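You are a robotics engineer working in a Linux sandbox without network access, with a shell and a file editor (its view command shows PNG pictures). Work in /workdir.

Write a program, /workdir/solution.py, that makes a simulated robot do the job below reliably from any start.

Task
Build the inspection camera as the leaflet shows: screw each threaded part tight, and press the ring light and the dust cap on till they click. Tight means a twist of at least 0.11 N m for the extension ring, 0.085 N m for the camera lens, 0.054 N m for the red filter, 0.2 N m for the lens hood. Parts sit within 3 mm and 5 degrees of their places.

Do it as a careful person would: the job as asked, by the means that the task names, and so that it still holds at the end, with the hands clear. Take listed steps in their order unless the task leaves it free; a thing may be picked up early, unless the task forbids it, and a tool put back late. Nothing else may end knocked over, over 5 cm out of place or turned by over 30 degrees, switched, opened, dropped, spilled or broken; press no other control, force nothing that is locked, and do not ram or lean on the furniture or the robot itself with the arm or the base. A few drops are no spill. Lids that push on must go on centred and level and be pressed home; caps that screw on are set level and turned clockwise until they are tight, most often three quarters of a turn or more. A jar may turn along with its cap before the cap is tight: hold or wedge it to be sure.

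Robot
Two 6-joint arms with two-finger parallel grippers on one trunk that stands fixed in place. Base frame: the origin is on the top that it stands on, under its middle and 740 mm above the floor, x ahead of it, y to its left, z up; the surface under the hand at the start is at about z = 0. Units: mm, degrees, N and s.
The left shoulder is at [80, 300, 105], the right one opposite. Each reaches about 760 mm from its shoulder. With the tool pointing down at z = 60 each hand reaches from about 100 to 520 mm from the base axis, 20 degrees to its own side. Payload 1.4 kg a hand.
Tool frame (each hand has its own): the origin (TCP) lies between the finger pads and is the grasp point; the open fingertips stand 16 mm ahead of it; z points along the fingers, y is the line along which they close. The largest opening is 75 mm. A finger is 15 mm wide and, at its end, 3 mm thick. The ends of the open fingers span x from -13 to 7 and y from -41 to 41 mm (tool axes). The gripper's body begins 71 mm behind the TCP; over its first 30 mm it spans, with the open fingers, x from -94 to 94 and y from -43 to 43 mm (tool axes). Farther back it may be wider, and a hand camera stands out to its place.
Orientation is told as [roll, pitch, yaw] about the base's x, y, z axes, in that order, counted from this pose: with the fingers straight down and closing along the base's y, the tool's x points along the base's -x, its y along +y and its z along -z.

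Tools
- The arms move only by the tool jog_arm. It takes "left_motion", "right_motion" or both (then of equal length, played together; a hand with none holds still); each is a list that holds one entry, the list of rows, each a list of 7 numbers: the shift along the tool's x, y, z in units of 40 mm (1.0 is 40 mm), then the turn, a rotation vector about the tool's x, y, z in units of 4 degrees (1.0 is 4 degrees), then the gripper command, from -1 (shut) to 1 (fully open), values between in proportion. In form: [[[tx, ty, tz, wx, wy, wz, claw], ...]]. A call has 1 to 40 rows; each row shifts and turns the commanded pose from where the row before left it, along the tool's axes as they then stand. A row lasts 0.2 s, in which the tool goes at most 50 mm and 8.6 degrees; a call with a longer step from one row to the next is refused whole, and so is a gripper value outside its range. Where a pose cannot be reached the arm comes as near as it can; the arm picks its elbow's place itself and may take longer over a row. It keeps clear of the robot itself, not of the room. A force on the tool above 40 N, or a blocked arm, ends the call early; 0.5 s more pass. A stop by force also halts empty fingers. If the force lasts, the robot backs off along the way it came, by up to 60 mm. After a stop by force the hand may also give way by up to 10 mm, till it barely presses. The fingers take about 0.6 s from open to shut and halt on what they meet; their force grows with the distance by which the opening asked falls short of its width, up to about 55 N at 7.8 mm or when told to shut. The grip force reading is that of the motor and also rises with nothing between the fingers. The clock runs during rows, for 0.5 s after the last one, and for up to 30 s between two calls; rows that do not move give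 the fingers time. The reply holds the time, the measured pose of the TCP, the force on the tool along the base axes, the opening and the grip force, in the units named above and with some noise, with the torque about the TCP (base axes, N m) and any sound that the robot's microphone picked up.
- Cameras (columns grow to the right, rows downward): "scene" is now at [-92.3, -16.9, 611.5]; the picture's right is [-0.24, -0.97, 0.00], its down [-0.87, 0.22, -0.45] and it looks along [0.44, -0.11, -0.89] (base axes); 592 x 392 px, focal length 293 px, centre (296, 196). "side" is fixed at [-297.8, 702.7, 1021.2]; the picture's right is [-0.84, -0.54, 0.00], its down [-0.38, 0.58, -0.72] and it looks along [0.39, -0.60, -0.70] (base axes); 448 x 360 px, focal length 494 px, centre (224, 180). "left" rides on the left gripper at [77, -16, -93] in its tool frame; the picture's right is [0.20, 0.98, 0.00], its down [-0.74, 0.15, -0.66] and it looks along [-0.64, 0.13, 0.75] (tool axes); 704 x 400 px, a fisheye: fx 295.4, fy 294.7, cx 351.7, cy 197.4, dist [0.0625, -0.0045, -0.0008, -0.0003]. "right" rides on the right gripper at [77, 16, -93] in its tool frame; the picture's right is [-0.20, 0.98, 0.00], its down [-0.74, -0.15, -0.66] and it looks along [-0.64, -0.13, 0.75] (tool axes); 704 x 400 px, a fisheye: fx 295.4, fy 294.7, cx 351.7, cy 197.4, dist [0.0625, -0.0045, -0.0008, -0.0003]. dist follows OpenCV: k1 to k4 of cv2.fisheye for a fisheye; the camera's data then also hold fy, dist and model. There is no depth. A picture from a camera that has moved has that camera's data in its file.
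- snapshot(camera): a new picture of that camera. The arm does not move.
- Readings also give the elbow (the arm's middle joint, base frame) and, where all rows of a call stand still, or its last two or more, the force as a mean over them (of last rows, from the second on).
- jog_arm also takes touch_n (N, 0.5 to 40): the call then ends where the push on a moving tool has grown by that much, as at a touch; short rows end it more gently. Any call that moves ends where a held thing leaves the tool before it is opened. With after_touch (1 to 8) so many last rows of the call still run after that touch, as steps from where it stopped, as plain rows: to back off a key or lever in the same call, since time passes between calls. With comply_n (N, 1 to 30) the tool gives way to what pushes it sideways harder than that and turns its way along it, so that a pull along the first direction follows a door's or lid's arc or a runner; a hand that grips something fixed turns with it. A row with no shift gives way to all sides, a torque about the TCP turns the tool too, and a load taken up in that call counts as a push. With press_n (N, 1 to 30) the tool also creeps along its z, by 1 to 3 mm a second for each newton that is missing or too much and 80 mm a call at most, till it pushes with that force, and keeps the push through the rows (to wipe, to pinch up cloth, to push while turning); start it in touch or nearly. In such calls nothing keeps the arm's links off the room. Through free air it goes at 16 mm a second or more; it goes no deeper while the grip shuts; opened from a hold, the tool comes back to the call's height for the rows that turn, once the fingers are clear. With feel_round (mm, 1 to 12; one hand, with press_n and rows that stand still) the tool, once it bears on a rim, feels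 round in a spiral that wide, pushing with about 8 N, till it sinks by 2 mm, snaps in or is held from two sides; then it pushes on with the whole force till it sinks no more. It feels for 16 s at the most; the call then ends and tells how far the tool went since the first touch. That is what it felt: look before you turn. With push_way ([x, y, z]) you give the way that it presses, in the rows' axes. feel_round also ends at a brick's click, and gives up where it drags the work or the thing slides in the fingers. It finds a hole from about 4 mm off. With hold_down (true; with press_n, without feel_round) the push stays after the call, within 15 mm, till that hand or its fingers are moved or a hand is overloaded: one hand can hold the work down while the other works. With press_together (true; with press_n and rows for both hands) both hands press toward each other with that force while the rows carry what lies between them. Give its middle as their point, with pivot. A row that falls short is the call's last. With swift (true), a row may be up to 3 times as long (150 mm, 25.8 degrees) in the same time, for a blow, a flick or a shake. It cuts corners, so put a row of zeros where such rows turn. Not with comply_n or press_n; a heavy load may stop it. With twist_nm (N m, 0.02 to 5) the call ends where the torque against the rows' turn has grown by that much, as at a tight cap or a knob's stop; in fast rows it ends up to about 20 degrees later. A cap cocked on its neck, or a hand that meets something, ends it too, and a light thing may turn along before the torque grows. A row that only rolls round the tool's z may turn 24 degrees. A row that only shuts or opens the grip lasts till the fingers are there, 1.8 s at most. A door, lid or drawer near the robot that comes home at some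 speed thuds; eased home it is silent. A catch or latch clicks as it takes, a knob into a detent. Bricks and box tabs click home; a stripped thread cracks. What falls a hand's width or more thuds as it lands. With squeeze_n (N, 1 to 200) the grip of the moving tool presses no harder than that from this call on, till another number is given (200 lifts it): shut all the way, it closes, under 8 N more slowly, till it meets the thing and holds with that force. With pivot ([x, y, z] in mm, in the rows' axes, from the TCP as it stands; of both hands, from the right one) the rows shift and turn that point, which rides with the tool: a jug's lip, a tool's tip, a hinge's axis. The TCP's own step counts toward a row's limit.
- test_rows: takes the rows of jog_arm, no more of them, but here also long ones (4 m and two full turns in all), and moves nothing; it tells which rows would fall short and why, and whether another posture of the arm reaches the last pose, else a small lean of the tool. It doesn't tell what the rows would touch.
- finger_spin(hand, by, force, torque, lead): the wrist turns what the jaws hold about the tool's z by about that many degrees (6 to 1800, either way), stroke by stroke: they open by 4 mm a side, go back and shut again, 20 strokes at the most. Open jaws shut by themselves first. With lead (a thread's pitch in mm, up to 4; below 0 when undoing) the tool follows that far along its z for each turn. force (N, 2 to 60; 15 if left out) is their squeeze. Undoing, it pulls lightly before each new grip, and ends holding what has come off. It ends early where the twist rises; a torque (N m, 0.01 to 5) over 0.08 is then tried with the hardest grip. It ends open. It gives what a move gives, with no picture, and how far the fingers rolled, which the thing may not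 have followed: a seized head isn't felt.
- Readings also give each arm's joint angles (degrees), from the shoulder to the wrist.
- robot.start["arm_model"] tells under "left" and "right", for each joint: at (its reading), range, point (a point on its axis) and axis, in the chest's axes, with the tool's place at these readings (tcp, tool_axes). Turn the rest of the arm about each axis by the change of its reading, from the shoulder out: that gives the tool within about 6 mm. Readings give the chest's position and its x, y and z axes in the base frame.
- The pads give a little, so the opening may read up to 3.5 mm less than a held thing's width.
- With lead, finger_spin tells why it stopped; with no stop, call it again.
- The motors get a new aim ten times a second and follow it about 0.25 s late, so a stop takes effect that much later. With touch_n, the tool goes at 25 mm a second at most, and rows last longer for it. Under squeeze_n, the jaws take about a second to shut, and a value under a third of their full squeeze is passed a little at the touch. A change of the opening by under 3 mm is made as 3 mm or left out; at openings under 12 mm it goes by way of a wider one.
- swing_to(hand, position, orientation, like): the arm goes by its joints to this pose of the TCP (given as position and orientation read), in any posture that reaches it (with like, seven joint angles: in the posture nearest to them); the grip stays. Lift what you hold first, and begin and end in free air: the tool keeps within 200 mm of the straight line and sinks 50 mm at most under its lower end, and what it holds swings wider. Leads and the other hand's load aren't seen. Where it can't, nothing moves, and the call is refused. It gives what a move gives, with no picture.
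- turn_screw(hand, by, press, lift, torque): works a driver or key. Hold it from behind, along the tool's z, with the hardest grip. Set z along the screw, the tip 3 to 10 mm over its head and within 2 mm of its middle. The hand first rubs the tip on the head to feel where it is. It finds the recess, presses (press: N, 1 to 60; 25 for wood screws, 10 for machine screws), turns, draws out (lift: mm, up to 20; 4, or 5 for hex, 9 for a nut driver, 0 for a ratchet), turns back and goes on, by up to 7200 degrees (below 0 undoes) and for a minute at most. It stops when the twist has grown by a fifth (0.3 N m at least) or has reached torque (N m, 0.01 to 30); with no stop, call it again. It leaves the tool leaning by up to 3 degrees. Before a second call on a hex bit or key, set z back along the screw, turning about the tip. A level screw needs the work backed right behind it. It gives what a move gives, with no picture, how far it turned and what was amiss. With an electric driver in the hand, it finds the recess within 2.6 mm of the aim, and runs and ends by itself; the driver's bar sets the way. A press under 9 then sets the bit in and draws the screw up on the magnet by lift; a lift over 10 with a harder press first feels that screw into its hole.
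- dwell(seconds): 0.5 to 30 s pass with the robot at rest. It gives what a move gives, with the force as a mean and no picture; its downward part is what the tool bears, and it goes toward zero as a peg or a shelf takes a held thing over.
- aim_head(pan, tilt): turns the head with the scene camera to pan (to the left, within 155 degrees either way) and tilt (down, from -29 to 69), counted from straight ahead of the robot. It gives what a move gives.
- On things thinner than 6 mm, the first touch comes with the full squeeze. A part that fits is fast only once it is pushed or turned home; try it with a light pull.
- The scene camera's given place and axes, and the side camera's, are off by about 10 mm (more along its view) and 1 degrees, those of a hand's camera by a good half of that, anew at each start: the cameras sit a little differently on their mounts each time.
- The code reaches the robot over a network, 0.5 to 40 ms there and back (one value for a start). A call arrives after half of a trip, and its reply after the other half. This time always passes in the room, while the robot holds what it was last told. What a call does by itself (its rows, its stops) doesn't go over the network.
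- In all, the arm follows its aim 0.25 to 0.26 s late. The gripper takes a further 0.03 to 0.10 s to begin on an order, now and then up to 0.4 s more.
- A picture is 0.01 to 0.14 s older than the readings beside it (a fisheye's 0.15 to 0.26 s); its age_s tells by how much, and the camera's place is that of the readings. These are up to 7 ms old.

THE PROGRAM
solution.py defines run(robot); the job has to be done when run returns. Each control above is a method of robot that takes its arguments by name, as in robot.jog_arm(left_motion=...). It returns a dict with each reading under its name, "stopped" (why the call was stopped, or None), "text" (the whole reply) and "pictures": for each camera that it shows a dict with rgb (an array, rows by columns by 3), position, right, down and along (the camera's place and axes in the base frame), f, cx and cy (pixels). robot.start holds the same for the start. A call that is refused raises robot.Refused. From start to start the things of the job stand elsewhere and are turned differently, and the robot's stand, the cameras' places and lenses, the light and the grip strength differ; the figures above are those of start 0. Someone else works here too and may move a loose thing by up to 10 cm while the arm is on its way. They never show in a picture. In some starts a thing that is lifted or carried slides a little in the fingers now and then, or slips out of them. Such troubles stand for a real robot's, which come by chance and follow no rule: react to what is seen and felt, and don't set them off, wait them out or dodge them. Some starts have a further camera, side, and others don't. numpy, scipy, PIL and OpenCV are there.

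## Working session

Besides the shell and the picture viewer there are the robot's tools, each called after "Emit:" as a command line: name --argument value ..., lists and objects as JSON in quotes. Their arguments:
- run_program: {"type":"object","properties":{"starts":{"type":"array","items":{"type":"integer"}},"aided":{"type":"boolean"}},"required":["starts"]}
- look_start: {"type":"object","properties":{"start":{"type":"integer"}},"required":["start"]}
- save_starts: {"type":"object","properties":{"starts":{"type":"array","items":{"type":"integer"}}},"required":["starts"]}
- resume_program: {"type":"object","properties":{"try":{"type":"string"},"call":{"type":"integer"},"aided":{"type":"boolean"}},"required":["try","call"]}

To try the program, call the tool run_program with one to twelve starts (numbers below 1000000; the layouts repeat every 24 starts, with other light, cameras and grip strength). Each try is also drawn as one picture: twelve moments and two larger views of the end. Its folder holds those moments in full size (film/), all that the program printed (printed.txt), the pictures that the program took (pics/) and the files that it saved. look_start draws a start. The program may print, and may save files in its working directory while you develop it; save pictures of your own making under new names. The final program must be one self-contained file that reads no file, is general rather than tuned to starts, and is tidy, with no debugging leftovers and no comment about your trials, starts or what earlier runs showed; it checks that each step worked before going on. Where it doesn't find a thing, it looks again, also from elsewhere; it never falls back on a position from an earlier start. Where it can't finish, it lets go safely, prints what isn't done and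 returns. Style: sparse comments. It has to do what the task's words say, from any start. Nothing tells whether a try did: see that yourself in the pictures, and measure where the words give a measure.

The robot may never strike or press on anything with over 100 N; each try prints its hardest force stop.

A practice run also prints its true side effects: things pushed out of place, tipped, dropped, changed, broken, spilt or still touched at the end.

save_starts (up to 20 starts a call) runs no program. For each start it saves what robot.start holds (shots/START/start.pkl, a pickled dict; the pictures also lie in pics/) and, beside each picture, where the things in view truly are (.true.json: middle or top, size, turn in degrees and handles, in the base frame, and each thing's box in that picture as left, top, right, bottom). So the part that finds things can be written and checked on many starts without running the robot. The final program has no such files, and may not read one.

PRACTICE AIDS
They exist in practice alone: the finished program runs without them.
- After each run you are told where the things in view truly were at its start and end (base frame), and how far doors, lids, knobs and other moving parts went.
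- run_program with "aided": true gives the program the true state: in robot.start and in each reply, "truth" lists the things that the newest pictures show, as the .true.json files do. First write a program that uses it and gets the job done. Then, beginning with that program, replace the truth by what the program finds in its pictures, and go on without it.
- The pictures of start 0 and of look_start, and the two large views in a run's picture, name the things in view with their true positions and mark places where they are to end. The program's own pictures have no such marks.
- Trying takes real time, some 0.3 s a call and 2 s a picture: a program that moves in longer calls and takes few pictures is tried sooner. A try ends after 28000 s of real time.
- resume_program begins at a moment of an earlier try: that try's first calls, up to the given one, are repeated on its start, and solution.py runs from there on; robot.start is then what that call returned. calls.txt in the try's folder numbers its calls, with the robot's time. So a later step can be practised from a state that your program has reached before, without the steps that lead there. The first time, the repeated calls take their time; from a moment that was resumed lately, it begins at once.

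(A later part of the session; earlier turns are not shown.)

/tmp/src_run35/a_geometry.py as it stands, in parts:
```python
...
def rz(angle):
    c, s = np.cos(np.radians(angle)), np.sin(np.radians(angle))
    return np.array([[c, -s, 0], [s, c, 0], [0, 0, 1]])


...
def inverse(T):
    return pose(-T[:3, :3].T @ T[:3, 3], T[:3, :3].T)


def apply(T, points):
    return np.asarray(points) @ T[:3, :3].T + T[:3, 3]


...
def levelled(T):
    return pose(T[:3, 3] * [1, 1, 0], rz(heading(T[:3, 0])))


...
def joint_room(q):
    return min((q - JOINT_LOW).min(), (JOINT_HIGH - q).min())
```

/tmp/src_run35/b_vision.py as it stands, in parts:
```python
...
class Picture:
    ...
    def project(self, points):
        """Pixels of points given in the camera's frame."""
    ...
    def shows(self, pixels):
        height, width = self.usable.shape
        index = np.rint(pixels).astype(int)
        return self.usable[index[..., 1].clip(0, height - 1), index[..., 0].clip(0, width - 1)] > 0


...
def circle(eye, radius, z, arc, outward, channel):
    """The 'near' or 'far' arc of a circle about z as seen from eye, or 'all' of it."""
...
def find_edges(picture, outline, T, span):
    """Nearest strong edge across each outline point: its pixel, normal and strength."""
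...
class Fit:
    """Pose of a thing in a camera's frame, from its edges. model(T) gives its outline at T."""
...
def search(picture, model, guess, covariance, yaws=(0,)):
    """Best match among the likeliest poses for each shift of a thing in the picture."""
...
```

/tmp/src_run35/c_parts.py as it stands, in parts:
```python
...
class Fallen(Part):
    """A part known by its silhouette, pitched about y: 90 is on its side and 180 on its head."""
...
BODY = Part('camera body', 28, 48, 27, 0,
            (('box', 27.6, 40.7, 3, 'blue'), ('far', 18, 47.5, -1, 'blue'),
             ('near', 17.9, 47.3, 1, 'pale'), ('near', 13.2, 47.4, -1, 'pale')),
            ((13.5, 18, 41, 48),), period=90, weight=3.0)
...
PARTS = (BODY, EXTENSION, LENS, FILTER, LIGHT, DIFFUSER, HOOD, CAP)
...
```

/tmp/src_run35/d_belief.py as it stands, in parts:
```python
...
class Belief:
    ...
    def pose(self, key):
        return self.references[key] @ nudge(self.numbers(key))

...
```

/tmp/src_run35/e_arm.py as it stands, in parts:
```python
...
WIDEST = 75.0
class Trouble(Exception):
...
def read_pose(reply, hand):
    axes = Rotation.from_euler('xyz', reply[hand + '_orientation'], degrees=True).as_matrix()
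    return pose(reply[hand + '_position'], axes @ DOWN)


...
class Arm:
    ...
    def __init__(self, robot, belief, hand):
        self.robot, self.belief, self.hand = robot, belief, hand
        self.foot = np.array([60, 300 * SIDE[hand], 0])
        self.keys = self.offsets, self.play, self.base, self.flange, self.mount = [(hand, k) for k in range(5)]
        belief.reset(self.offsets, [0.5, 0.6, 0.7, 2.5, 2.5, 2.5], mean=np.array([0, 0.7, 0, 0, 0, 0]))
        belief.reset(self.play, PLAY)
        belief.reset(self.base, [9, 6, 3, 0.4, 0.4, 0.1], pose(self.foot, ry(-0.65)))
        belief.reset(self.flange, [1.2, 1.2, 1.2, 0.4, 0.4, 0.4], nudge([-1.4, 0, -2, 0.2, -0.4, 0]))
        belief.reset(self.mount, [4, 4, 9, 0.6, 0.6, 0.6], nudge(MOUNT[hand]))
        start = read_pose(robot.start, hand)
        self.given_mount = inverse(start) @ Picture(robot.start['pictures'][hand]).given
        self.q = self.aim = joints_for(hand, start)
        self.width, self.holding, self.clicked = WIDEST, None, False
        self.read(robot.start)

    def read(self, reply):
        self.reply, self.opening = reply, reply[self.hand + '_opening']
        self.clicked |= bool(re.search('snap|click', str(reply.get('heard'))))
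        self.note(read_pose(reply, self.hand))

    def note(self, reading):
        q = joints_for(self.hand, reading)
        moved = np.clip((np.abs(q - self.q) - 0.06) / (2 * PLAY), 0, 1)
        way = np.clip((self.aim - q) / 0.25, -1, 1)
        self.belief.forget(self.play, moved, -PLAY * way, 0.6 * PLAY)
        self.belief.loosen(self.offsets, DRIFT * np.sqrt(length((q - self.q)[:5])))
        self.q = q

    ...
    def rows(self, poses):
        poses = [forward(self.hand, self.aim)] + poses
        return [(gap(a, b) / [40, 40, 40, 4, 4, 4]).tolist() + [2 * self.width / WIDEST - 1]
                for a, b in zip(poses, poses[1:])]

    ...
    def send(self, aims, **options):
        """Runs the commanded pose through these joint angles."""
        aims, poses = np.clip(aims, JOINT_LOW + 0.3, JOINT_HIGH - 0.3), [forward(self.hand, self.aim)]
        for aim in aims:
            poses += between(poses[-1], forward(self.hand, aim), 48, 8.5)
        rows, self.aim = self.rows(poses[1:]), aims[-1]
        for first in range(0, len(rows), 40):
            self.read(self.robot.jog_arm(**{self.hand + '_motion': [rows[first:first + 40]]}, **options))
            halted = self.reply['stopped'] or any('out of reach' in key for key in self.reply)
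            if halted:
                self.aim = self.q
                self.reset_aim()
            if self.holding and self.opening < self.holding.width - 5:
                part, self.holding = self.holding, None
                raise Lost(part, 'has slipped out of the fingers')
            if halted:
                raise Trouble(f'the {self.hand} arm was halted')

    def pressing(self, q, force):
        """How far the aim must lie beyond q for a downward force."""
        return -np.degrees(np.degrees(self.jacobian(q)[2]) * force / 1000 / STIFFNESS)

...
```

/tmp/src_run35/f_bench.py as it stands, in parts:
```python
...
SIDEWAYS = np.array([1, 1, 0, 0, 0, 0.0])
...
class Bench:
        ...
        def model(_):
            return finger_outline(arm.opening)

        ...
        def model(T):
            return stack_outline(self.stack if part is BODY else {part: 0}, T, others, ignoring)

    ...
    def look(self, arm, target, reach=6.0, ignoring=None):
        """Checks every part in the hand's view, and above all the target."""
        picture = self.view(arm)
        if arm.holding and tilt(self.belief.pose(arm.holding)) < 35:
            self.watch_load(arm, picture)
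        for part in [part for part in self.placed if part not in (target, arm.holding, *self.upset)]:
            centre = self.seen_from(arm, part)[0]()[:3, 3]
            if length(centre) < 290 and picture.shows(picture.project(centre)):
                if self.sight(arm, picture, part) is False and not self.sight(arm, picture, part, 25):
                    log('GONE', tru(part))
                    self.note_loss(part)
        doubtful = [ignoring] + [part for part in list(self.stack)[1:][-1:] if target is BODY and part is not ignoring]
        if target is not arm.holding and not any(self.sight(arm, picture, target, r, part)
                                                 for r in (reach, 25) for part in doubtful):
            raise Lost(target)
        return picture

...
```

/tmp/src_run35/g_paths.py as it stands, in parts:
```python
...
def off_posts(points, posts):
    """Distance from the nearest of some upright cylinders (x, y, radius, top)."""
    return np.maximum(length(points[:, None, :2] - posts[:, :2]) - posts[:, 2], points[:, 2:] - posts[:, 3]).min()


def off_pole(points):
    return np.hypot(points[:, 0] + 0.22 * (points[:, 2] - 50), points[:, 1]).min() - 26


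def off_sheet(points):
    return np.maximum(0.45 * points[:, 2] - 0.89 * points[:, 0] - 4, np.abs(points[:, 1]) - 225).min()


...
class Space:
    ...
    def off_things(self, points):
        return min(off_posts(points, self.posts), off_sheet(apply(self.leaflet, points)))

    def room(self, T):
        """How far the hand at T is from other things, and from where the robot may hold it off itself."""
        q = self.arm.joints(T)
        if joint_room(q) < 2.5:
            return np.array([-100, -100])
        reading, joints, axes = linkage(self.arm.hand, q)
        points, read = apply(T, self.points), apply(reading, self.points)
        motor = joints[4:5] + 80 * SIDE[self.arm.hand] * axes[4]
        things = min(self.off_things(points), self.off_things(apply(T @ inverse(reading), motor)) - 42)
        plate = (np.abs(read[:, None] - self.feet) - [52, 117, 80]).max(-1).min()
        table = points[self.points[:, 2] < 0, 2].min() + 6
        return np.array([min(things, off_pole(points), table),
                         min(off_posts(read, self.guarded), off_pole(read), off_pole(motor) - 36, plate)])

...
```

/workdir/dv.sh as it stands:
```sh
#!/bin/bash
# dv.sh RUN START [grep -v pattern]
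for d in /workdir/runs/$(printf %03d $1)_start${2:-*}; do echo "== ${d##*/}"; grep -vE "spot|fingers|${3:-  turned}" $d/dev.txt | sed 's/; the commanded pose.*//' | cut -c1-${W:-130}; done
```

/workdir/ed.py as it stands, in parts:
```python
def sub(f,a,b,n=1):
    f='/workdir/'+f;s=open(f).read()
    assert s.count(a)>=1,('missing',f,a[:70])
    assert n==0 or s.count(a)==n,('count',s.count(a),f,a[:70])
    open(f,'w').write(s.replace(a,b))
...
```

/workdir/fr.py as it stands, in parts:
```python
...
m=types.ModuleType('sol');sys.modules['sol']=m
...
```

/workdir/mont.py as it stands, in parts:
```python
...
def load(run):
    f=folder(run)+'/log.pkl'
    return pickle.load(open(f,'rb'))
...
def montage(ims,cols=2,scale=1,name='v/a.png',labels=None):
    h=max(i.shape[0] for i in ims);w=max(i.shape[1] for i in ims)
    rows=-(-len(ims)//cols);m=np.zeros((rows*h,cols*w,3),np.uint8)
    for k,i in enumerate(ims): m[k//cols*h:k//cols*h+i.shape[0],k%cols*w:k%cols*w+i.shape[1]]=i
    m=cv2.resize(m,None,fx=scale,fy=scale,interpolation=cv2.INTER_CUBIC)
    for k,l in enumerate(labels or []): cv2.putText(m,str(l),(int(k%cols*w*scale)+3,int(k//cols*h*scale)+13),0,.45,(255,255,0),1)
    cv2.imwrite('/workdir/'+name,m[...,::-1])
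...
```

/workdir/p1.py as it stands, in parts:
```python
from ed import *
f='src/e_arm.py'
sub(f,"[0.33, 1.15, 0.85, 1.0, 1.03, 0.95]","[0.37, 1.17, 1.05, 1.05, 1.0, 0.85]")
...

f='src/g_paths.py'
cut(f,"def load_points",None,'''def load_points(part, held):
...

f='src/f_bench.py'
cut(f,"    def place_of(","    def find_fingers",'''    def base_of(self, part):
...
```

```bash
cd /workdir && export OMP_NUM_THREADS=1 && python3 - <<'E'
from ed import *
G='src/g_paths.py'
sub(G,'''        return min(off_posts(points, self.posts), off_sheet(apply(self.leaflet, points)))''','''        return min(off_posts(points, self.posts), off_pole(points), off_sheet(apply(self.leaflet, points)))''')
sub(G,'min(things, off_pole(points), table)','min(things, table)')
sub(G,'''        if joint_room(q) < 2.5:''','''        if joint_room(q) < 2.5 or any(np.abs(q - touched)[:5].max() < 2 for touched in self.arm.touches):''')
A='src/e_arm.py'
sub(A,'''        self.width, self.holding, self.clicked = WIDEST, None, False
''','''        self.width, self.holding, self.clicked = WIDEST, None, False
        self.touches = []  # joint angles at which the arm itself has met something
''')
sub(A,'''        self.note(read_pose(reply, self.hand))
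''','''        self.touching = any('leant on' in key for key in reply)
        self.note(read_pose(reply, self.hand))
''')
sub(A,'''            self.read(self.robot.jog_arm(**{self.hand + '_motion': [rows[first:first + 40]]}, **options))
            halted = self.reply['stopped'] or any('out of reach' in key for key in self.reply)
''','''            free = not self.touching
            self.read(self.robot.jog_arm(**{self.hand + '_motion': [rows[first:first + 40]]}, **options))
            halted = self.reply['stopped'] or any('out of reach' in key for key in self.reply)
''')
sub(A,'''                raise Trouble(f'the {self.hand} arm was halted')
''','''                raise Trouble(f'the {self.hand} arm was halted')
            if free and self.touching:
                self.touches.append(self.q)
                raise Trouble(f'the {self.hand} arm has touched something')
''')
E
python3 fm.py "35.110:[543,549,550,551,552] 35.113:[504]" 3 1.4 "40:330,200:500"; grep -c "camera body is not" runs/03[2-5]*/dev.txt | grep -v ':0'; python3 cl.py 35.110 536 544 right "camera body" | cut -c1-150;  python3 cl.py 35.113 497 505 right "camera body" | cut -c1-150
```

```text
3
runs/033_start96/dev.txt:1
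runs/035_start110/dev.txt:1
runs/035_start113/dev.txt:1
runs/035_start120/dev.txt:1
536 jog_ 9 [207.6, -160.2, 116.3] [56, -16, 120, 74, 90, -75] 57.1 ([205.0, -166.0, 24.0], 0)
537 jog_ 9 [208.0, -159.7, 116.1] [55, -14, 118, 73, 90, -64] 57.1 ([206.0, -165.0, 24.0], 0)
538 jog_ 9 [209.3, -159.0, 115.5] [54, -12, 117, 72, 90, -55] 57.1 ([207.0, -163.0, 24.0], 0)
539 jog_ 9 [210.1, -160.0, 114.9] [52, -10, 116, 72, 90, -46] 57.1 ([208.0, -164.0, 24.0], 0)
540 jog_ 2 [209.9, -160.6, 118.3] [52, -11, 116, 72, 91, -46] 57.1 ([208.0, -164.0, 24.0], 0)
541 jog_ 2 [209.7, -161.1, 118.7] [52, -11, 116, 73, 91, -46] 74.9 ([208.0, -164.0, 24.0], 0)
542 jog_ 7 [210.0, -161.3, 146.1] [52, -11, 109, 79, 91, -46] 74.9 ([208.0, -164.0, 24.0], 0)
543 snap  body 0.53 body 0.57
544 jog_ 2 [209.9, -160.6, 146.2] [52, -11, 109, 79, 91, -46] 74.9 ([208.0, -164.0, 24.0], 0)
497 jog_ 10 [266.1, -24.8, 115.2] [60, 16, 88, 77, 89, -93] 57.5 ([260.0, -21.0, 24.0], 0)
498 jog_ 9 [265.8, -23.9, 114.4] [60, 18, 86, 78, 89, -82] 57.5 ([259.0, -20.0, 24.0], 0)
499 jog_ 9 [265.1, -21.9, 112.8] [60, 20, 83, 78, 89, -73] 57.5 ([259.0, -17.0, 24.0], 0)
500 jog_ 9 [264.9, -21.1, 113.5] [60, 22, 81, 79, 89, -62] 57.5 ([259.0, -16.0, 24.0], 0)
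501 jog_ 3 [265.6, -21.6, 116.8] [60, 22, 81, 79, 89, -62] 57.5 ([259.0, -16.0, 24.0], 0)
502 jog_ 2 [265.5, -21.5, 116.8] [60, 22, 81, 79, 89, -62] 75.0 ([259.0, -16.0, 24.0], 0)
503 jog_ 7 [267.1, -20.4, 143.6] [60, 20, 76, 83, 89, -62] 75.0 ([259.0, -16.0, 24.0], 0)
504 snap  cap 1.00 body 0.50 body 0.51
505 jog_ 2 [267.1, -19.7, 143.3] [60, 21, 76, 83, 89, -62] 75.0 ([259.0, -16.0, 24.0], 0)
```

View /workdir/v/a.png

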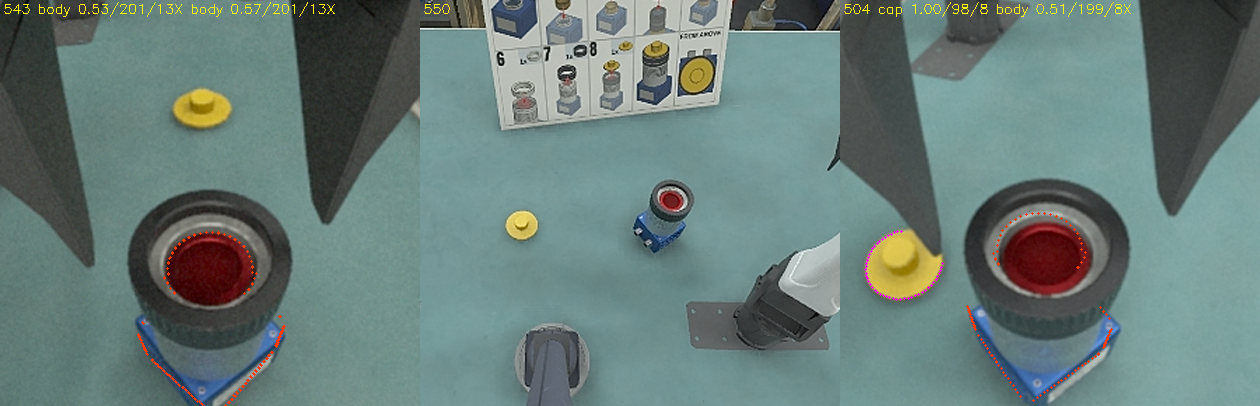

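```bash
cd /workdir && export OMP_NUM_THREADS=1 && python3 - <<'E'
from ed import *
sub('src/f_bench.py','''        doubtful = [ignoring] + [part for part in list(self.stack)[1:][-1:] if target is BODY and part is not ignoring]
''','''        doubtful = dict.fromkeys([ignoring, None] + list(self.stack)[1:][-1:] * (target is BODY))
''')
E
./mk.sh e9.py
```

```text
(no output)
```

Emit:
run_program --starts '[112,121,122,123,124,125,126,127,128,129,130,136]' --aided true

```text
start 112: the program ran to its end; ended at 1152 s after 611 calls; force stops 0; side effects: none; picture: runs/036_start112/film.png
truly, at the start (base frame, mm): camera body middle [251.0, 66.0, 24.0], turned -126.0 degrees; diffuser ring middle [291.0, -253.0, 6.0], turned 94.0 degrees; extension ring middle [154.0, 198.0, 8.0], turned 148.0 degrees; camera lens middle [299.0, -105.0, 19.0], turned 66.0 degrees; red filter middle [349.0, -9.0, 6.0], turned 45.0 degrees; ring light middle [158.0, -182.0, 29.0], turned -166.0 degrees; lens hood middle [60.0, -84.0, 11.0], turned 172.0 degrees; dust cap middle [269.0, 262.0, 10.0], turned 58.0 degrees; leaflet middle [531.0, -122.0, 133.0], turned -92.0 degrees
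truly, at the end (base frame, mm): camera body middle [190.0, 20.0, 24.0], turned 178.0 degrees; diffuser ring middle [190.0, 25.0, 100.0], turned 61.0 degrees; extension ring middle [190.0, 25.0, 52.0], turned 12.0 degrees; camera lens middle [190.0, 25.0, 75.0], turned -21.0 degrees; red filter middle [190.0, 25.0, 97.0], turned -49.0 degrees; ring light middle [190.0, 25.0, 71.0], turned 166.0 degrees; lens hood middle [190.0, 25.0, 104.0], turned -105.0 degrees; dust cap middle [190.0, 25.0, 120.0], turned 1.0 degrees; leaflet middle [531.0, -122.0, 133.0], turned -92.0 degrees
Setback: the ring light is not where it was
The camera is built.

start 121: the program ran to its end; ended at 1100 s after 574 calls; force stops 0; side effects: none; picture: runs/036_start121/film.png
truly, at the start (base frame, mm): camera body middle [252.0, 6.0, 24.0], turned -109.0 degrees; diffuser ring middle [368.0, -150.0, 6.0], turned 34.0 degrees; extension ring middle [173.0, 75.0, 8.0], turned -133.0 degrees; camera lens middle [377.0, -34.0, 19.0], turned 10.0 degrees; red filter middle [260.0, 250.0, 6.0], turned -70.0 degrees; ring light middle [256.0, 96.0, 29.0], turned -53.0 degrees; lens hood middle [256.0, -167.0, 11.0], turned -143.0 degrees; dust cap middle [388.0, 105.0, 10.0], turned -41.0 degrees; leaflet middle [564.0, -11.0, 133.0], turned -88.0 degrees
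truly, at the end (base frame, mm): camera body middle [224.0, 1.0, 24.0], turned -73.0 degrees; diffuser ring middle [220.0, 0.0, 100.0], turned -5.0 degrees; extension ring middle [220.0, 0.0, 52.0], turned -133.0 degrees; camera lens middle [220.0, 0.0, 75.0], turned -57.0 degrees; red filter middle [220.0, 0.0, 97.0], turned -179.0 degrees; ring light middle [220.0, 0.0, 71.0], turned -86.0 degrees; lens hood middle [220.0, 0.0, 104.0], turned -154.0 degrees; dust cap middle [220.0, 0.0, 120.0], turned -146.0 degrees
The camera is built.

start 122: the program ran to its end; ended at 1076 s after 573 calls; force stops 0; side effects: none; picture: runs/036_start122/film.png
truly, at the start (base frame, mm): camera body middle [389.0, -68.0, 24.0], turned -180.0 degrees; diffuser ring middle [209.0, -95.0, 6.0], turned 96.0 degrees; extension ring middle [249.0, -170.0, 8.0], turned -155.0 degrees; camera lens middle [167.0, 43.0, 19.0], turned 43.0 degrees; red filter middle [319.0, -12.0, 6.0], turned -99.0 degrees; ring light middle [126.0, -141.0, 29.0], turned -82.0 degrees; lens hood middle [298.0, -253.0, 11.0], turned -105.0 degrees; dust cap middle [321.0, 98.0, 10.0], turned 137.0 degrees; leaflet middle [571.0, -121.0, 133.0], turned -86.0 degrees
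truly, at the end (base frame, mm): camera body middle [227.0, 11.0, 24.0], turned 147.0 degrees; diffuser ring middle [229.0, 16.0, 100.0], turned 27.0 degrees; extension ring middle [229.0, 15.0, 52.0], turned 127.0 degrees; camera lens middle [229.0, 15.0, 75.0], turned 32.0 degrees; red filter middle [229.0, 15.0, 97.0], turned -160.0 degrees; ring light middle [229.0, 15.0, 71.0], turned -97.0 degrees; lens hood middle [229.0, 15.0, 104.0], turned -93.0 degrees; dust cap middle [229.0, 15.0, 120.0], turned 127.0 degrees
The camera is built.

start 123: the program ran to its end; ended at 579 s after 356 calls; force stops 0; side effects: none; picture: runs/036_start123/film.png
truly, at the start (base frame, mm): camera body middle [147.0, -59.0, 24.0], turned -84.0 degrees; diffuser ring middle [337.0, -222.0, 6.0], turned -43.0 degrees; extension ring middle [353.0, 204.0, 8.0], turned -16.0 degrees; camera lens middle [223.0, 209.0, 19.0], turned 4.0 degrees; red filter middle [159.0, 214.0, 6.0], turned -178.0 degrees; ring light middle [333.0, -85.0, 29.0], turned -64.0 degrees; lens hood middle [223.0, 94.0, 11.0], turned -133.0 degrees; dust cap middle [225.0, 1.0, 10.0], turned 90.0 degrees; leaflet middle [526.0, 46.0, 133.0], turned -90.0 degrees
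truly, at the end (base frame, mm): camera body middle [149.0, 36.0, 24.0], turned -127.0 degrees; diffuser ring middle [337.0, -222.0, 6.0], turned -43.0 degrees; extension ring middle [146.0, 39.0, 52.0], turned 162.0 degrees; camera lens middle [174.0, 171.0, 16.0], turned -71.0 degrees; red filter middle [159.0, 214.0, 6.0], turned -178.0 degrees; ring light middle [333.0, -85.0, 29.0], turned -64.0 degrees; lens hood middle [223.0, 94.0, 11.0], turned -133.0 degrees; dust cap middle [225.0, 1.0, 10.0], turned 90.0 degrees
Setback: the extension ring is not where it was
Setback: the camera lens has slipped out of the fingers
Setback: the camera lens cannot be stood up
Setback: the camera lens cannot be stood up
Setback: the camera lens cannot be looked at
Setback: the camera lens cannot be reached
Setback: the camera lens is not where it was
Setback: the camera lens cannot be stood up
Not mounted: camera lens, red filter, ring light, diffuser ring, lens hood, dust cap

start 124: the program ran to its end; ended at 1118 s after 605 calls; force stops 0; side effects: none; picture: runs/036_start124/film.png
truly, at the start (base frame, mm): camera body middle [215.0, -95.0, 24.0], turned 80.0 degrees; diffuser ring middle [262.0, -1.0, 6.0], turned -7.0 degrees; extension ring middle [325.0, 170.0, 8.0], turned -143.0 degrees; camera lens middle [262.0, 180.0, 19.0], turned 125.0 degrees; red filter middle [118.0, 68.0, 6.0], turned 22.0 degrees; ring light middle [306.0, -96.0, 29.0], turned 104.0 degrees; lens hood middle [332.0, -243.0, 11.0], turned -31.0 degrees; dust cap middle [282.0, 93.0, 10.0], turned -15.0 degrees; leaflet middle [558.0, 42.0, 133.0], turned -94.0 degrees
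truly, at the end (base frame, mm): camera body middle [197.0, -21.0, 24.0], turned 142.0 degrees; diffuser ring middle [200.0, -18.0, 100.0], turned 44.0 degrees; extension ring middle [200.0, -18.0, 52.0], turned 108.0 degrees; camera lens middle [200.0, -18.0, 75.0], turned -3.0 degrees; red filter middle [200.0, -18.0, 97.0], turned 52.0 degrees; ring light middle [200.0, -18.0, 71.0], turned 84.0 degrees; lens hood middle [200.0, -18.0, 104.0], turned -9.0 degrees; dust cap middle [200.0, -18.0, 120.0], turned -85.0 degrees
The camera is built.

start 125: the program ran to its end; ended at 1189 s after 654 calls; force stops 0; side effects: none; picture: runs/036_start125/film.png
truly, at the start (base frame, mm): camera body middle [120.0, -11.0, 24.0], turned -96.0 degrees; diffuser ring middle [154.0, -184.0, 6.0], turned -24.0 degrees; extension ring middle [301.0, 85.0, 8.0], turned 147.0 degrees; camera lens middle [142.0, -99.0, 19.0], turned 24.0 degrees; red filter middle [309.0, 184.0, 6.0], turned -28.0 degrees; ring light middle [245.0, -6.0, 29.0], turned 8.0 degrees; lens hood middle [127.0, 109.0, 11.0], turned 65.0 degrees; dust cap middle [184.0, 292.0, 10.0], turned -78.0 degrees; leaflet middle [497.0, -80.0, 133.0], turned -98.0 degrees
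truly, at the end (base frame, mm): camera body middle [167.0, -23.0, 24.0], turned -135.0 degrees; diffuser ring middle [164.0, -19.0, 100.0], turned 78.0 degrees; extension ring middle [164.0, -20.0, 52.0], turned -103.0 degrees; camera lens middle [164.0, -20.0, 75.0], turned 30.0 degrees; red filter middle [164.0, -20.0, 97.0], turned -153.0 degrees; ring light middle [164.0, -20.0, 71.0], turned 53.0 degrees; lens hood middle [164.0, -20.0, 104.0], turned 62.0 degrees; dust cap middle [164.0, -20.0, 120.0], turned -37.0 degrees; leaflet middle [497.0, -80.0, 133.0], turned -98.0 degrees
The camera is built.

start 126: the program ran to its end; ended at 1132 s after 612 calls; force stops 0; side effects: none; picture: runs/036_start126/film.png
truly, at the start (base frame, mm): camera body middle [211.0, -147.0, 24.0], turned 159.0 degrees; diffuser ring middle [306.0, -173.0, 6.0], turned -93.0 degrees; extension ring middle [127.0, 131.0, 8.0], turned -81.0 degrees; camera lens middle [393.0, 132.0, 19.0], turned 18.0 degrees; red filter middle [261.0, 133.0, 6.0], turned -8.0 degrees; ring light middle [389.0, -297.0, 29.0], turned 105.0 degrees; lens hood middle [299.0, 56.0, 11.0], turned -59.0 degrees; dust cap middle [389.0, -39.0, 10.0], turned -114.0 degrees; leaflet middle [565.0, -77.0, 133.0], turned -91.0 degrees
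truly, at the end (base frame, mm): camera body middle [242.0, -29.0, 24.0], turned 32.0 degrees; diffuser ring middle [244.0, -32.0, 100.0], turned -159.0 degrees; extension ring middle [244.0, -33.0, 52.0], turned 149.0 degrees; camera lens middle [244.0, -33.0, 75.0], turned -130.0 degrees; red filter middle [244.0, -33.0, 97.0], turned -114.0 degrees; ring light middle [244.0, -33.0, 71.0], turned 89.0 degrees; lens hood middle [244.0, -33.0, 104.0], turned -73.0 degrees; dust cap middle [244.0, -33.0, 120.0], turned -157.0 degrees
The camera is built.

start 127: the program ran to its end; ended at 1118 s after 639 calls; force stops 0; side effects: none; picture: runs/036_start127/film.png
truly, at the start (base frame, mm): camera body middle [271.0, 188.0, 24.0], turned -176.0 degrees; diffuser ring middle [284.0, -26.0, 6.0], turned 125.0 degrees; extension ring middle [365.0, 97.0, 8.0], turned -116.0 degrees; camera lens middle [284.0, -181.0, 19.0], turned -140.0 degrees; red filter middle [149.0, 87.0, 6.0], turned -143.0 degrees; ring light middle [182.0, -21.0, 29.0], turned -23.0 degrees; lens hood middle [283.0, -337.0, 11.0], turned 9.0 degrees; dust cap middle [405.0, -11.0, 10.0], turned -145.0 degrees; leaflet middle [572.0, -69.0, 133.0], turned -92.0 degrees
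truly, at the end (base frame, mm): camera body middle [281.0, 186.0, 24.0], turned 67.0 degrees; diffuser ring middle [284.0, -26.0, 6.0], turned 125.0 degrees; extension ring middle [285.0, 184.0, 52.0], turned 130.0 degrees; camera lens middle [285.0, 184.0, 75.0], turned 68.0 degrees; red filter middle [285.0, 184.0, 97.0], turned -141.0 degrees; ring light middle [147.0, 36.0, 29.0], turned -143.0 degrees; lens hood middle [283.0, -337.0, 11.0], turned 9.0 degrees; dust cap middle [405.0, -11.0, 10.0], turned -145.0 degrees
Setback: the camera lens is not where it was
Setback: the ring light has slipped out of the fingers
Setback: the ring light has slipped out of the fingers
Setback: the ring light is not where it was
Setback: the ring light is not where it was
Setback: the ring light is not where it was
Setback: the ring light is not where it was
Setback: the ring light is not where it was
Not mounted: ring light, diffuser ring, lens hood, dust cap

start 128: the program ran to its end; ended at 1054 s after 558 calls; force stops 0; side effects: none; picture: runs/036_start128/film.png
truly, at the start (base frame, mm): camera body middle [333.0, -73.0, 24.0], turned 66.0 degrees; diffuser ring middle [281.0, -292.0, 6.0], turned -15.0 degrees; extension ring middle [235.0, -48.0, 8.0], turned -2.0 degrees; camera lens middle [307.0, -168.0, 19.0], turned -68.0 degrees; red filter middle [301.0, 177.0, 6.0], turned 109.0 degrees; ring light middle [172.0, -354.0, 29.0], turned 109.0 degrees; lens hood middle [235.0, -203.0, 11.0], turned -95.0 degrees; dust cap middle [225.0, -119.0, 10.0], turned -157.0 degrees; leaflet middle [553.0, -233.0, 133.0], turned -80.0 degrees
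truly, at the end (base frame, mm): camera body middle [190.0, 15.0, 24.0], turned -19.0 degrees; diffuser ring middle [188.0, 12.0, 100.0], turned -13.0 degrees; extension ring middle [188.0, 11.0, 52.0], turned 127.0 degrees; camera lens middle [188.0, 11.0, 75.0], turned -93.0 degrees; red filter middle [188.0, 11.0, 97.0], turned 17.0 degrees; ring light middle [188.0, 11.0, 71.0], turned -150.0 degrees; lens hood middle [188.0, 11.0, 104.0], turned -84.0 degrees; dust cap middle [188.0, 11.0, 120.0], turned 133.0 degrees; leaflet middle [553.0, -233.0, 133.0], turned -80.0 degrees
The camera is built.

start 129: the program ran to its end; ended at 1086 s after 581 calls; force stops 0; side effects: none; picture: runs/036_start129/film.png
truly, at the start (base frame, mm): camera body middle [293.0, -320.0, 24.0], turned -16.0 degrees; diffuser ring middle [401.0, -29.0, 6.0], turned 101.0 degrees; extension ring middle [230.0, -215.0, 8.0], turned 57.0 degrees; camera lens middle [357.0, -142.0, 19.0], turned -110.0 degrees; red filter middle [256.0, -122.0, 6.0], turned 106.0 degrees; ring light middle [87.0, -90.0, 29.0], turned 136.0 degrees; lens hood middle [233.0, -47.0, 11.0], turned 106.0 degrees; dust cap middle [214.0, 65.0, 10.0], turned -76.0 degrees; leaflet middle [573.0, -101.0, 133.0], turned -88.0 degrees
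truly, at the end (base frame, mm): camera body middle [300.0, -317.0, 24.0], turned -72.0 degrees; diffuser ring middle [296.0, -319.0, 100.0], turned -6.0 degrees; extension ring middle [296.0, -319.0, 52.0], turned -33.0 degrees; camera lens middle [296.0, -319.0, 75.0], turned -173.0 degrees; red filter middle [296.0, -319.0, 97.0], turned 92.0 degrees; ring light middle [296.0, -319.0, 71.0], turned 125.0 degrees; lens hood middle [296.0, -319.0, 104.0], turned 14.0 degrees; dust cap middle [296.0, -319.0, 120.0], turned 140.0 degrees
The camera is built.

start 130: the program ran to its end; ended at 1189 s after 662 calls; force stops 0; side effects: none; picture: runs/036_start130/film.png
truly, at the start (base frame, mm): camera body middle [197.0, -54.0, 24.0], turned 41.0 degrees; diffuser ring middle [138.0, -243.0, 6.0], turned -1.0 degrees; extension ring middle [104.0, -28.0, 8.0], turned -78.0 degrees; camera lens middle [408.0, -2.0, 19.0], turned 18.0 degrees; red filter middle [240.0, 44.0, 6.0], turned -41.0 degrees; ring light middle [430.0, -123.0, 29.0], turned -140.0 degrees; lens hood middle [160.0, 87.0, 11.0], turned -158.0 degrees; dust cap middle [240.0, 183.0, 10.0], turned -107.0 degrees; leaflet middle [552.0, 168.0, 133.0], turned -89.0 degrees
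truly, at the end (base frame, mm): camera body middle [265.0, -86.0, 24.0], turned -102.0 degrees; diffuser ring middle [260.0, -85.0, 100.0], turned -81.0 degrees; extension ring middle [261.0, -85.0, 52.0], turned -65.0 degrees; camera lens middle [261.0, -85.0, 75.0], turned -52.0 degrees; red filter middle [261.0, -85.0, 97.0], turned -127.0 degrees; ring light middle [261.0, -85.0, 71.0], turned 176.0 degrees; lens hood middle [261.0, -85.0, 104.0], turned 134.0 degrees; dust cap middle [261.0, -85.0, 120.0], turned 134.0 degrees; leaflet middle [552.0, 168.0, 133.0], turned -89.0 degrees
Setback: the camera body is not where it was
The camera is built.

start 136: the program ran to its end; ended at 1133 s after 625 calls; force stops 0; side effects: none; picture: runs/036_start136/film.png
truly, at the start (base frame, mm): camera body middle [251.0, 66.0, 24.0], turned -126.0 degrees; diffuser ring middle [291.0, -253.0, 6.0], turned 94.0 degrees; extension ring middle [154.0, 198.0, 8.0], turned 148.0 degrees; camera lens middle [299.0, -105.0, 19.0], turned 66.0 degrees; red filter middle [349.0, -9.0, 6.0], turned 45.0 degrees; ring light middle [158.0, -182.0, 29.0], turned -166.0 degrees; lens hood middle [60.0, -84.0, 11.0], turned 172.0 degrees; dust cap middle [269.0, 262.0, 10.0], turned 58.0 degrees; leaflet middle [531.0, -122.0, 133.0], turned -92.0 degrees
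truly, at the end (base frame, mm): camera body middle [179.0, 13.0, 24.0], turned 103.0 degrees; diffuser ring middle [183.0, 13.0, 100.0], turned 63.0 degrees; extension ring middle [184.0, 14.0, 52.0], turned 27.0 degrees; camera lens middle [184.0, 14.0, 75.0], turned -9.0 degrees; red filter middle [184.0, 14.0, 97.0], turned 4.0 degrees; ring light middle [184.0, 14.0, 71.0], turned -45.0 degrees; lens hood middle [184.0, 14.0, 104.0], turned -65.0 degrees; dust cap middle [184.0, 14.0, 120.0], turned 3.0 degrees; leaflet middle [531.0, -122.0, 133.0], turned -92.0 degrees
Setback: the lens hood has slid in the fingers
The camera is built.
```

```bash
cd /workdir; grep -c leant runs/036*/dev.txt | grep -v ':0'; W=190 ./dv.sh 36 123 '  turned|tested' | awk '/MOUNTED ring/{p=1} p'; W=190 ./dv.sh 36 127 '  turned|tested|VIEW' | awk '/MOUNTED filter/{p=1} p'
```

```text
c241 MOUNTED ring 146,39,44 y162 t0 | body 145,39,0 y-127 t0
c251 picked camera lens left 108.00 0.00 30.80
c254   ! jog_arm stopped in row 6 (left hand): the held thing left the tool
c262 measured camera lens 0.33 [-3.58 -6.28 0.60 -0.19 -3.21 -0.24]
c271 VIEW camera lens left
c275 VIEW camera lens left
c279 VIEW camera lens left
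c279 judged camera lens 90 -161.47 0.93  | -161:7.9 -161:6.7 -161:4.5 18:3.9 |  | lens 174,171,-5 y-71 t90
c279 TROUBLE the camera lens cannot be stood up lens 174,171,-5 y-71 t90 | body 145,39,0 y-127 t0
c291 VIEW camera lens left
c295 VIEW camera lens left
c299 VIEW camera lens left
c299 judged camera lens 90 -161.58 0.92  | -161:7.7 -161:6.2 18:4.0 |  | lens 174,171,-5 y-71 t90
c299 TROUBLE the camera lens cannot be stood up lens 174,171,-5 y-71 t90 | body 145,39,0 y-127 t0
c307 TROUBLE the camera lens cannot be looked at lens 174,171,-5 y-71 t90 | body 145,39,0 y-127 t0
c313 VIEW camera lens left
c313 judged camera lens 0 -0.00 0.49  |  |  | lens 174,171,-5 y-71 t90
c313 TROUBLE the camera lens cannot be reached lens 174,171,-5 y-71 t90 | body 145,39,0 y-127 t0
c325 VIEW camera lens left
c329 VIEW camera lens left
c329 judged camera lens 90 -89.55 0.34  |  |  | lens 174,171,-5 y-71 t90
c329 TROUBLE the camera lens is not where it was lens 174,171,-5 y-71 t90 | body 145,39,0 y-127 t0
c341 VIEW camera lens left
c345 VIEW camera lens left
c349 VIEW camera lens left
c349 judged camera lens 90 -161.47 0.91  | -161:7.6 -161:7.0 17:3.9 |  | lens 174,171,-5 y-71 t90
c349 TROUBLE the camera lens cannot be stood up lens 174,171,-5 y-71 t90 | body 145,39,0 y-127 t0
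c356 END body 145,39,0 y-127 t0 | ring 146,39,44 y162 t0 | lens 174,171,-5 y-71 t90 | filter 159,214,0 y-178 t0 | light 333,-85,0 y-64 t0 | ring 337,-222,0 y-43 t0 | hood 223,94,0 y-133 t0 |
c374 MOUNTED filter 285,184,91 y-141 t0 | body 285,184,0 y67 t0
c384 picked ring light left 108.00 0.00 53.10
c387   ! jog_arm stopped in row 8 (left hand): the held thing left the tool
c394 measured ring light 0.09 [-0.11 0.80 -0.08 -0.74 -0.04 0.00]
c410 judged ring light 90 127.07 0.53  | 127:4.9 -53:4.8 127:3.4 |  | light 170,90,-10 y38 t90
c470 picked ring light left 11.51 0.00 52.60
c473   ! jog_arm stopped in row 7 (left hand): the held thing left the tool
c494 judged ring light 90 -36.03 0.60  | -36:4.8 143:4.7 |  | light 185,90,-9 y55 t90
c510 picked ring light right -109.22 40.00 53.30
c522 carried ring light right [140.00 38.00 0.00]
c537 judged ring light 0 0.02 0.55 0:5.0 |  | 0:3.3 | light 147,36,0 y-143 t180
c542 TROUBLE the ring light is not where it was light 147,36,0 y-143 t180 | body 285,184,0 y67 t0
c562 judged ring light 0 0.01 0.55 0:5.1 |  | 0:3.1 | light 147,36,0 y-143 t180
c567 TROUBLE the ring light is not where it was light 147,36,0 y-143 t180 | body 285,184,0 y67 t0
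c587 judged ring light 0 0.01 0.53 0:4.7 |  | 0:3.1 | light 147,36,0 y-143 t180
c592 TROUBLE the ring light is not where it was light 147,36,0 y-143 t180 | body 285,184,0 y67 t0
c612 judged ring light 90 -109.77 0.13  |  |  | light 147,36,0 y-143 t180
c612 TROUBLE the ring light is not where it was light 147,36,0 y-143 t180 | body 285,184,0 y67 t0
c632 judged ring light 90 -19.13 0.29  |  |  | light 147,36,0 y-143 t180
c632 TROUBLE the ring light is not where it was light 147,36,0 y-143 t180 | body 285,184,0 y67 t0
c639 END body 285,184,0 y67 t0 | ring 285,184,44 y130 t0 | lens 285,184,56 y68 t0 | filter 285,184,91 y-141 t0 | light 147,36,0 y-143 t180 | ring 284,-26,0 y125 t0 | hood 283,-337,0 y9 t0 | 
```

```bash
cd /workdir && export OMP_NUM_THREADS=1 && grep VIEW runs/036_start127/dev.txt | head -9 | awk '{printf "%s ",$1}'; c=$(grep VIEW runs/036_start127/dev.txt | head -9 | awk '{printf "%s,",substr($1,2)}'); python3 fm.py "36.127:[${c}378,380,382]" 4 1.2 "60:310,220:480" nodots; cat t_judge.py; cat e13.py
```

```text
c402 c406 c410 c486 c490 c494 c529 c533 c537 11
from fr import *
import sol,time
from mont import montage
sol.tru=lambda *a:""
class B(Bench):
    def __init__(s): s.belief=Belief();s.stack={BODY:0.}
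ims=[];lb=[]
for f in sorted(glob.glob('/tmp/views_%s.pkl'%sys.argv[1])):
    for v in pickle.load(open(f,'rb')):
        if len(sys.argv)>2 and v['c'] not in eval(sys.argv[2]): continue
        part=[p for p in PARTS if p.name==v['name']][0];b=B();b.placed=[part];b.upset={part};b.belief.reset(part,np.ones(6),pose(v['place']))
        views=[]
        for d,c in v['views']:
            p=Picture.__new__(Picture);vars(p).update(d,channels={});views.append((p,c))
        t=time.time()
        try: b.judge(part,views)
        except Lost: print('LOST')
        print(v['run'],v['c'],LINES[-1][19:],'true',v['truth']['tilt'],round(wrap(v['truth']['yaw']-90)),'%.1fs'%(time.time()-t))
        if len(sys.argv)>2:
            s=b.placed[0];T=b.belief.pose(s);T=pose(T[:3,3],rz(v['truth']['yaw']-90))
            for p,c in views:
                model=partial(stack_outline,{s:0});fit=Fit(p,model,inverse(c)@T,np.diag(np.square([2,2,1,.5,.5,8])),(4,3,2,2))
                uv=p.project(apply(fit.pose,model(fit.pose).points));m=np.rint(uv.mean(0)).astype(int).clip(80,None)-80
                im=cv2.resize(p.rgb[m[1]:m[1]+160,m[0]:m[0]+160].astype(np.uint8),None,fx=2.5,fy=2.5,interpolation=cv2.INTER_CUBIC)
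                for u in uv[::2]: cv2.circle(im,tuple(np.rint((u-m+.5)*2.5-.5).astype(int).tolist()),1,(255,0,255),-1)
                ims.append(im[::-1,::-1]);lb.append('%d %.2f %s'%(v['c'],fit.support,gap(inverse(c)@T,fit.pose).round(1)))
if ims: montage(ims,3,labels=lb)
def main(robot):
    J=Job(robot);J.wake();J.find()
    for arm in J.arms*2: J.attempt(J.find if J.missing() else partial(J.survey,arm))
    def settle(part,up):
        if J.missing(): return J.find()
        for arm in J.arms:
            if arm.holding: return J.put_aside(arm)
        if part in J.upset: return J.examine(part)
        shape=[p for p in J.placed if p.whole is part][0]
        if up:
            if shape is part: return 'ok'
            return J.stand_up(shape)
        if shape is ON_HEAD[part]: return 'ok'
        n[0]+=1
        if n[0]>2: return 'ok'
        if shape is not part: J.belief.references[shape]=J.belief.references[shape]@pose(axes=rz(180));J.belief.mean[J.belief.slots[shape]]*=0
        if shape is ON_SIDE[CAP]: J.note_shape(shape,part,J.belief.pose(shape),5*SIDEWAYS);J.upset.add(part);return 'ok'
        places=partial(J.open_places,shape,J.place_of(shape))
        J.carry(shape,places,ON_SIDE[part] if shape is part else part) or J.carry(shape,places)
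    for part in SEL:
        for up in (0,1):
            n=[0];J.setbacks=0
            for _ in range(12):
                if J.setbacks>3 or J.attempt(partial(settle,part,up))=='ok': break
            log('RESULT',up,tru(part))
            if not up:
                for p in [p for p in J.placed if p.whole is part]: J.placed.remove(p)
                J.upset.add(part)
SEL=PARTS[1:]
```

View /workdir/v/a.png

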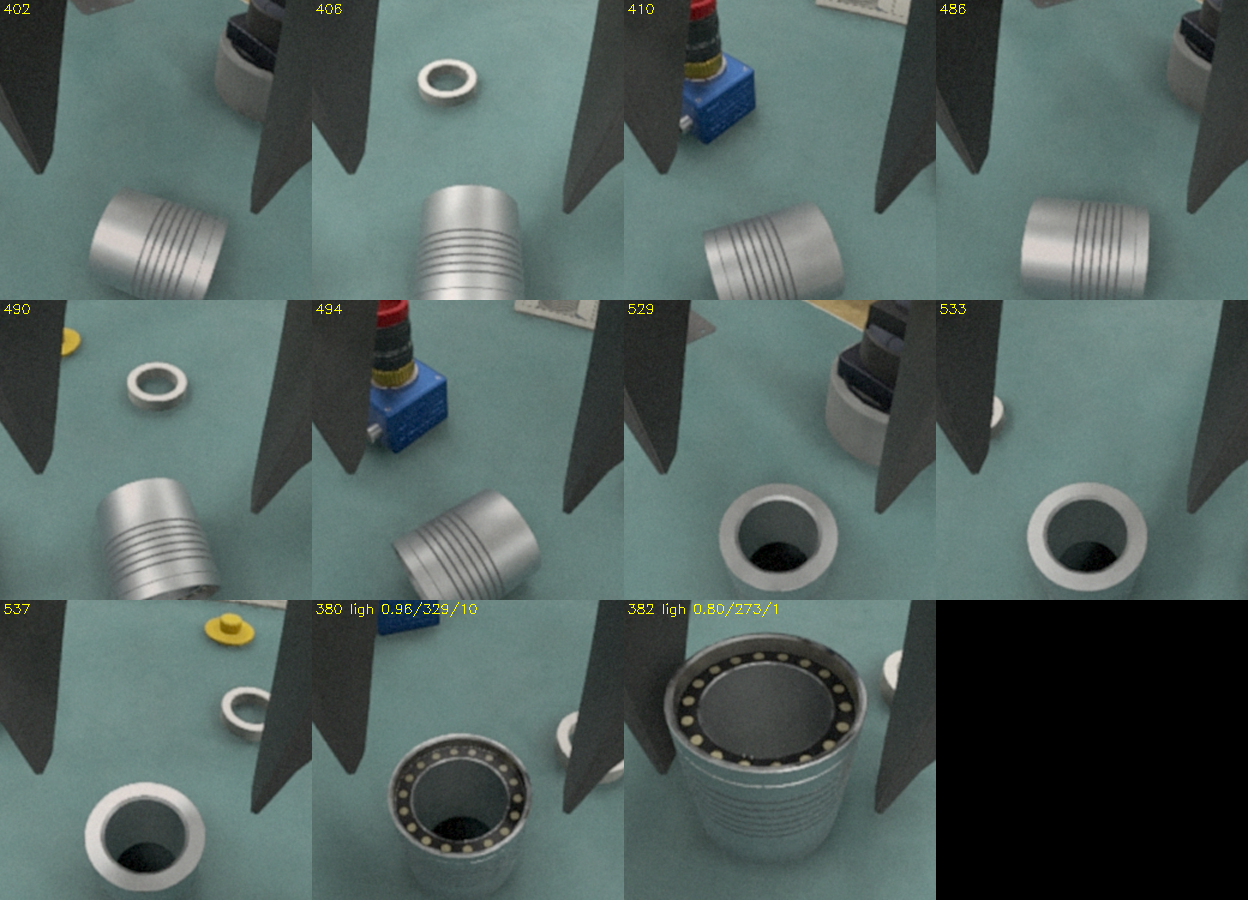

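```bash
cd /workdir && export OMP_NUM_THREADS=1 && cat getviews.py; cat fr.py | head -12; ls -la /tmp/views_*.pkl | awk '{print $5,$9}' | tr '\n' ' '; echo; grep -c judged runs/0[23]*/dev.txt | grep -v ':0' | sed 's/runs.//;s/.dev.txt//' | tr '\n' ' '
```

```text
from replay import *
for run in sys.argv[1:]:
    out=[]
    def patch(g):
        j=g['Bench'].judge
        def judge(s,part,views):
            out.append(dict(run=run,c=len(g['REC'].log),name=part.name,place=s.place_of(part),views=[({k:v for k,v in vars(p).items() if k!='channels'},c) for p,c in views],truth=g['REC'].truth.get(part.name)))
            return j(s,part,views)
        g['Bench'].judge=judge
    replay(run,patch=patch);pickle.dump(out,open('/tmp/views_%s.pkl'%run,'wb'));print(run,len(out))
import glob,pickle,types,sys,os
m=types.ModuleType('sol');sys.modules['sol']=m
exec(''.join(open(f).read() for f in sorted(glob.glob('/workdir/src/[a-z]_*.py'))+['/workdir/devlog.py']),m.__dict__)
from sol import *
def moves(F):
    c='/tmp/mv_'+F.split('/')[-1]+'.pkl'
    if os.path.exists(c): return pickle.load(open(c,'rb'))
    d=pickle.load(open(F+'/log.pkl','rb'));T={};Q={};out=[]
    for i,e in enumerate(d['log']):
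        a,r=e['args'],e['r']
        if not r: continue
        if e['call']=='swing_to':
43937907 /tmp/views_30.1.pkl 54922307 /tmp/views_30.2.pkl 65906707 /tmp/views_30.3.pkl 98859910 /tmp/views_30.4.pkl 
024_start24:21 025_start19:1 025_start27:1 026_start40:1 028_start51:1 028_start57:1 028_start58:1 030_start1:4 030_start2:5 030_start3:6 030_start4:9 031_start4:6 031_start5:5 031_start6:4 031_start7:4 031_start8:7 032_start32:1 032_start82:1 032_start85:2 033_start93:4 033_start96:1 034_start101:2 036_start123:5 036_start127:7 
```

```bash
cd /workdir && export OMP_NUM_THREADS=1 && grep -h judged runs/03[2-4]*/dev.txt | cut -c1-150; (timeout 570 python3 getviews.py 36.127 33.93 34.101 > /tmp/g1.txt 2>&1 &  timeout 570 python3 getviews.py 36.123 32.85 33.96 32.32 > /tmp/g2.txt 2>&1; wait); tail -n 4 /tmp/g1.txt /tmp/g2.txt
```

```text
c391 judged ring light 0 0.00 0.57 0:5.3 |  |  | light 192,-334,0 y137 t0
c416 judged diffuser ring 90 -87.83 0.28  |  | ring 138,-243,0 y-1 t0
c153 judged camera lens 90 60.13 0.83  | 60:7.4 60:6.1 -120:4.6 |  | lens 215,-18,-6 y149 t90
c193 judged camera lens 0 -0.02 0.94 0:8.6 |  | 0:4.5 | lens 175,-41,0 y77 t0
c384 judged ring light 90 -99.34 0.76  | -99:7.8 80:7.5 80:7.5 -99:7.2 |  | light 320,-33,-11 y-9 t90
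c418 judged ring light 90 61.68 0.74  | 61:8.0 61:7.5 -118:6.8 -118:5.6 |  | light 323,-55,-5 y-26 t90
c464 judged ring light 0 0.01 0.71 0:8.3 |  | 0:4.6 | light 275,-133,0 y-4 t0
c588 judged diffuser ring 0 0.02 0.94 0:11.2 |  | ring 278,65,0 y-135 t0
c74 judged camera body 0 15.89 0.88 15:11.9 15:9.2 31:4.3 77:3.4 |  | -164:4.6 -74:4.4 105:4.1 15:3.9 | body 104,-42,0 y106 t0
c486 judged diffuser ring 0 0.02 0.94 0:11.1 |  | ring 165,-173,0 y-12 t0
c677 judged dust cap 0 0.01 1.00 0:9.9 |  | 0:3.7 | cap 212,175,0 y-110 t0
==> /tmp/g1.txt <==
The camera is built.
33.93 4
The camera is built.
34.101 2

==> /tmp/g2.txt <==
The camera is built.
33.96 1
The camera is built.
32.32 1
```

```bash
cd /workdir && export OMP_NUM_THREADS=1 && cat > t_j2.py <<'E'
# python3 t_j2.py RUN CALL:PITCH ...   draws the fit of a shape, supported points green
from fr import *
from mont import montage
V={v['c']:v for v in pickle.load(open('/tmp/views_%s.pkl'%sys.argv[1],'rb'))};ims=[];lb=[]
for a in sys.argv[2:]:
    c,pitch,*ks=map(int,a.split(':'));v=V[c];part=[p for p in PARTS if p.name==v['name']][0];s=Fallen(part,pitch);model=partial(stack_outline,{s:0})
    T=pose(v['place'],rz(v['truth']['yaw']-90))
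    for k,((d,cam),reach) in enumerate(zip(v['views'],(10,3,3))):
        p=Picture.__new__(Picture);vars(p).update(d,channels={})
        fit=Fit(p,model,search(p,model,inverse(cam)@T,np.diag(np.square(reach*SIDEWAYS))),np.diag(np.square([2,2,1,.5,.5,8])),(4,3,2,2));T=levelled(cam@fit.pose)
        if ks and k not in ks: continue
        o=model(fit.pose);e,n,st_=find_edges(p,o,fit.pose,2);uv=p.project(apply(fit.pose,o.points));ok=(np.abs(((e-uv)*n).sum(1))<1.2)&(st_>2.5);m=np.rint(uv.mean(0)).astype(int).clip(80,None)-80
        im=cv2.resize(p.rgb[m[1]:m[1]+160,m[0]:m[0]+160].astype(np.uint8),None,fx=2.5,fy=2.5,interpolation=cv2.INTER_CUBIC)
        for u,g,sh in list(zip(uv,ok,p.shows(uv)))[::2]:
            if sh: cv2.circle(im,tuple(np.rint((u-m+.5)*2.5-.5).astype(int).tolist()),1,(0,255,0) if g else (255,0,0),-1)
        ims.append(np.ascontiguousarray(im[::-1,::-1]));lb.append('%d p%d %.2f/%d'%(c,pitch,fit.support,fit.count))
montage(ims,3,labels=lb)
E
python3 t_j2.py 36.127 537:180:0:1 537:0:0 494:90
```

```text
(no output)
```

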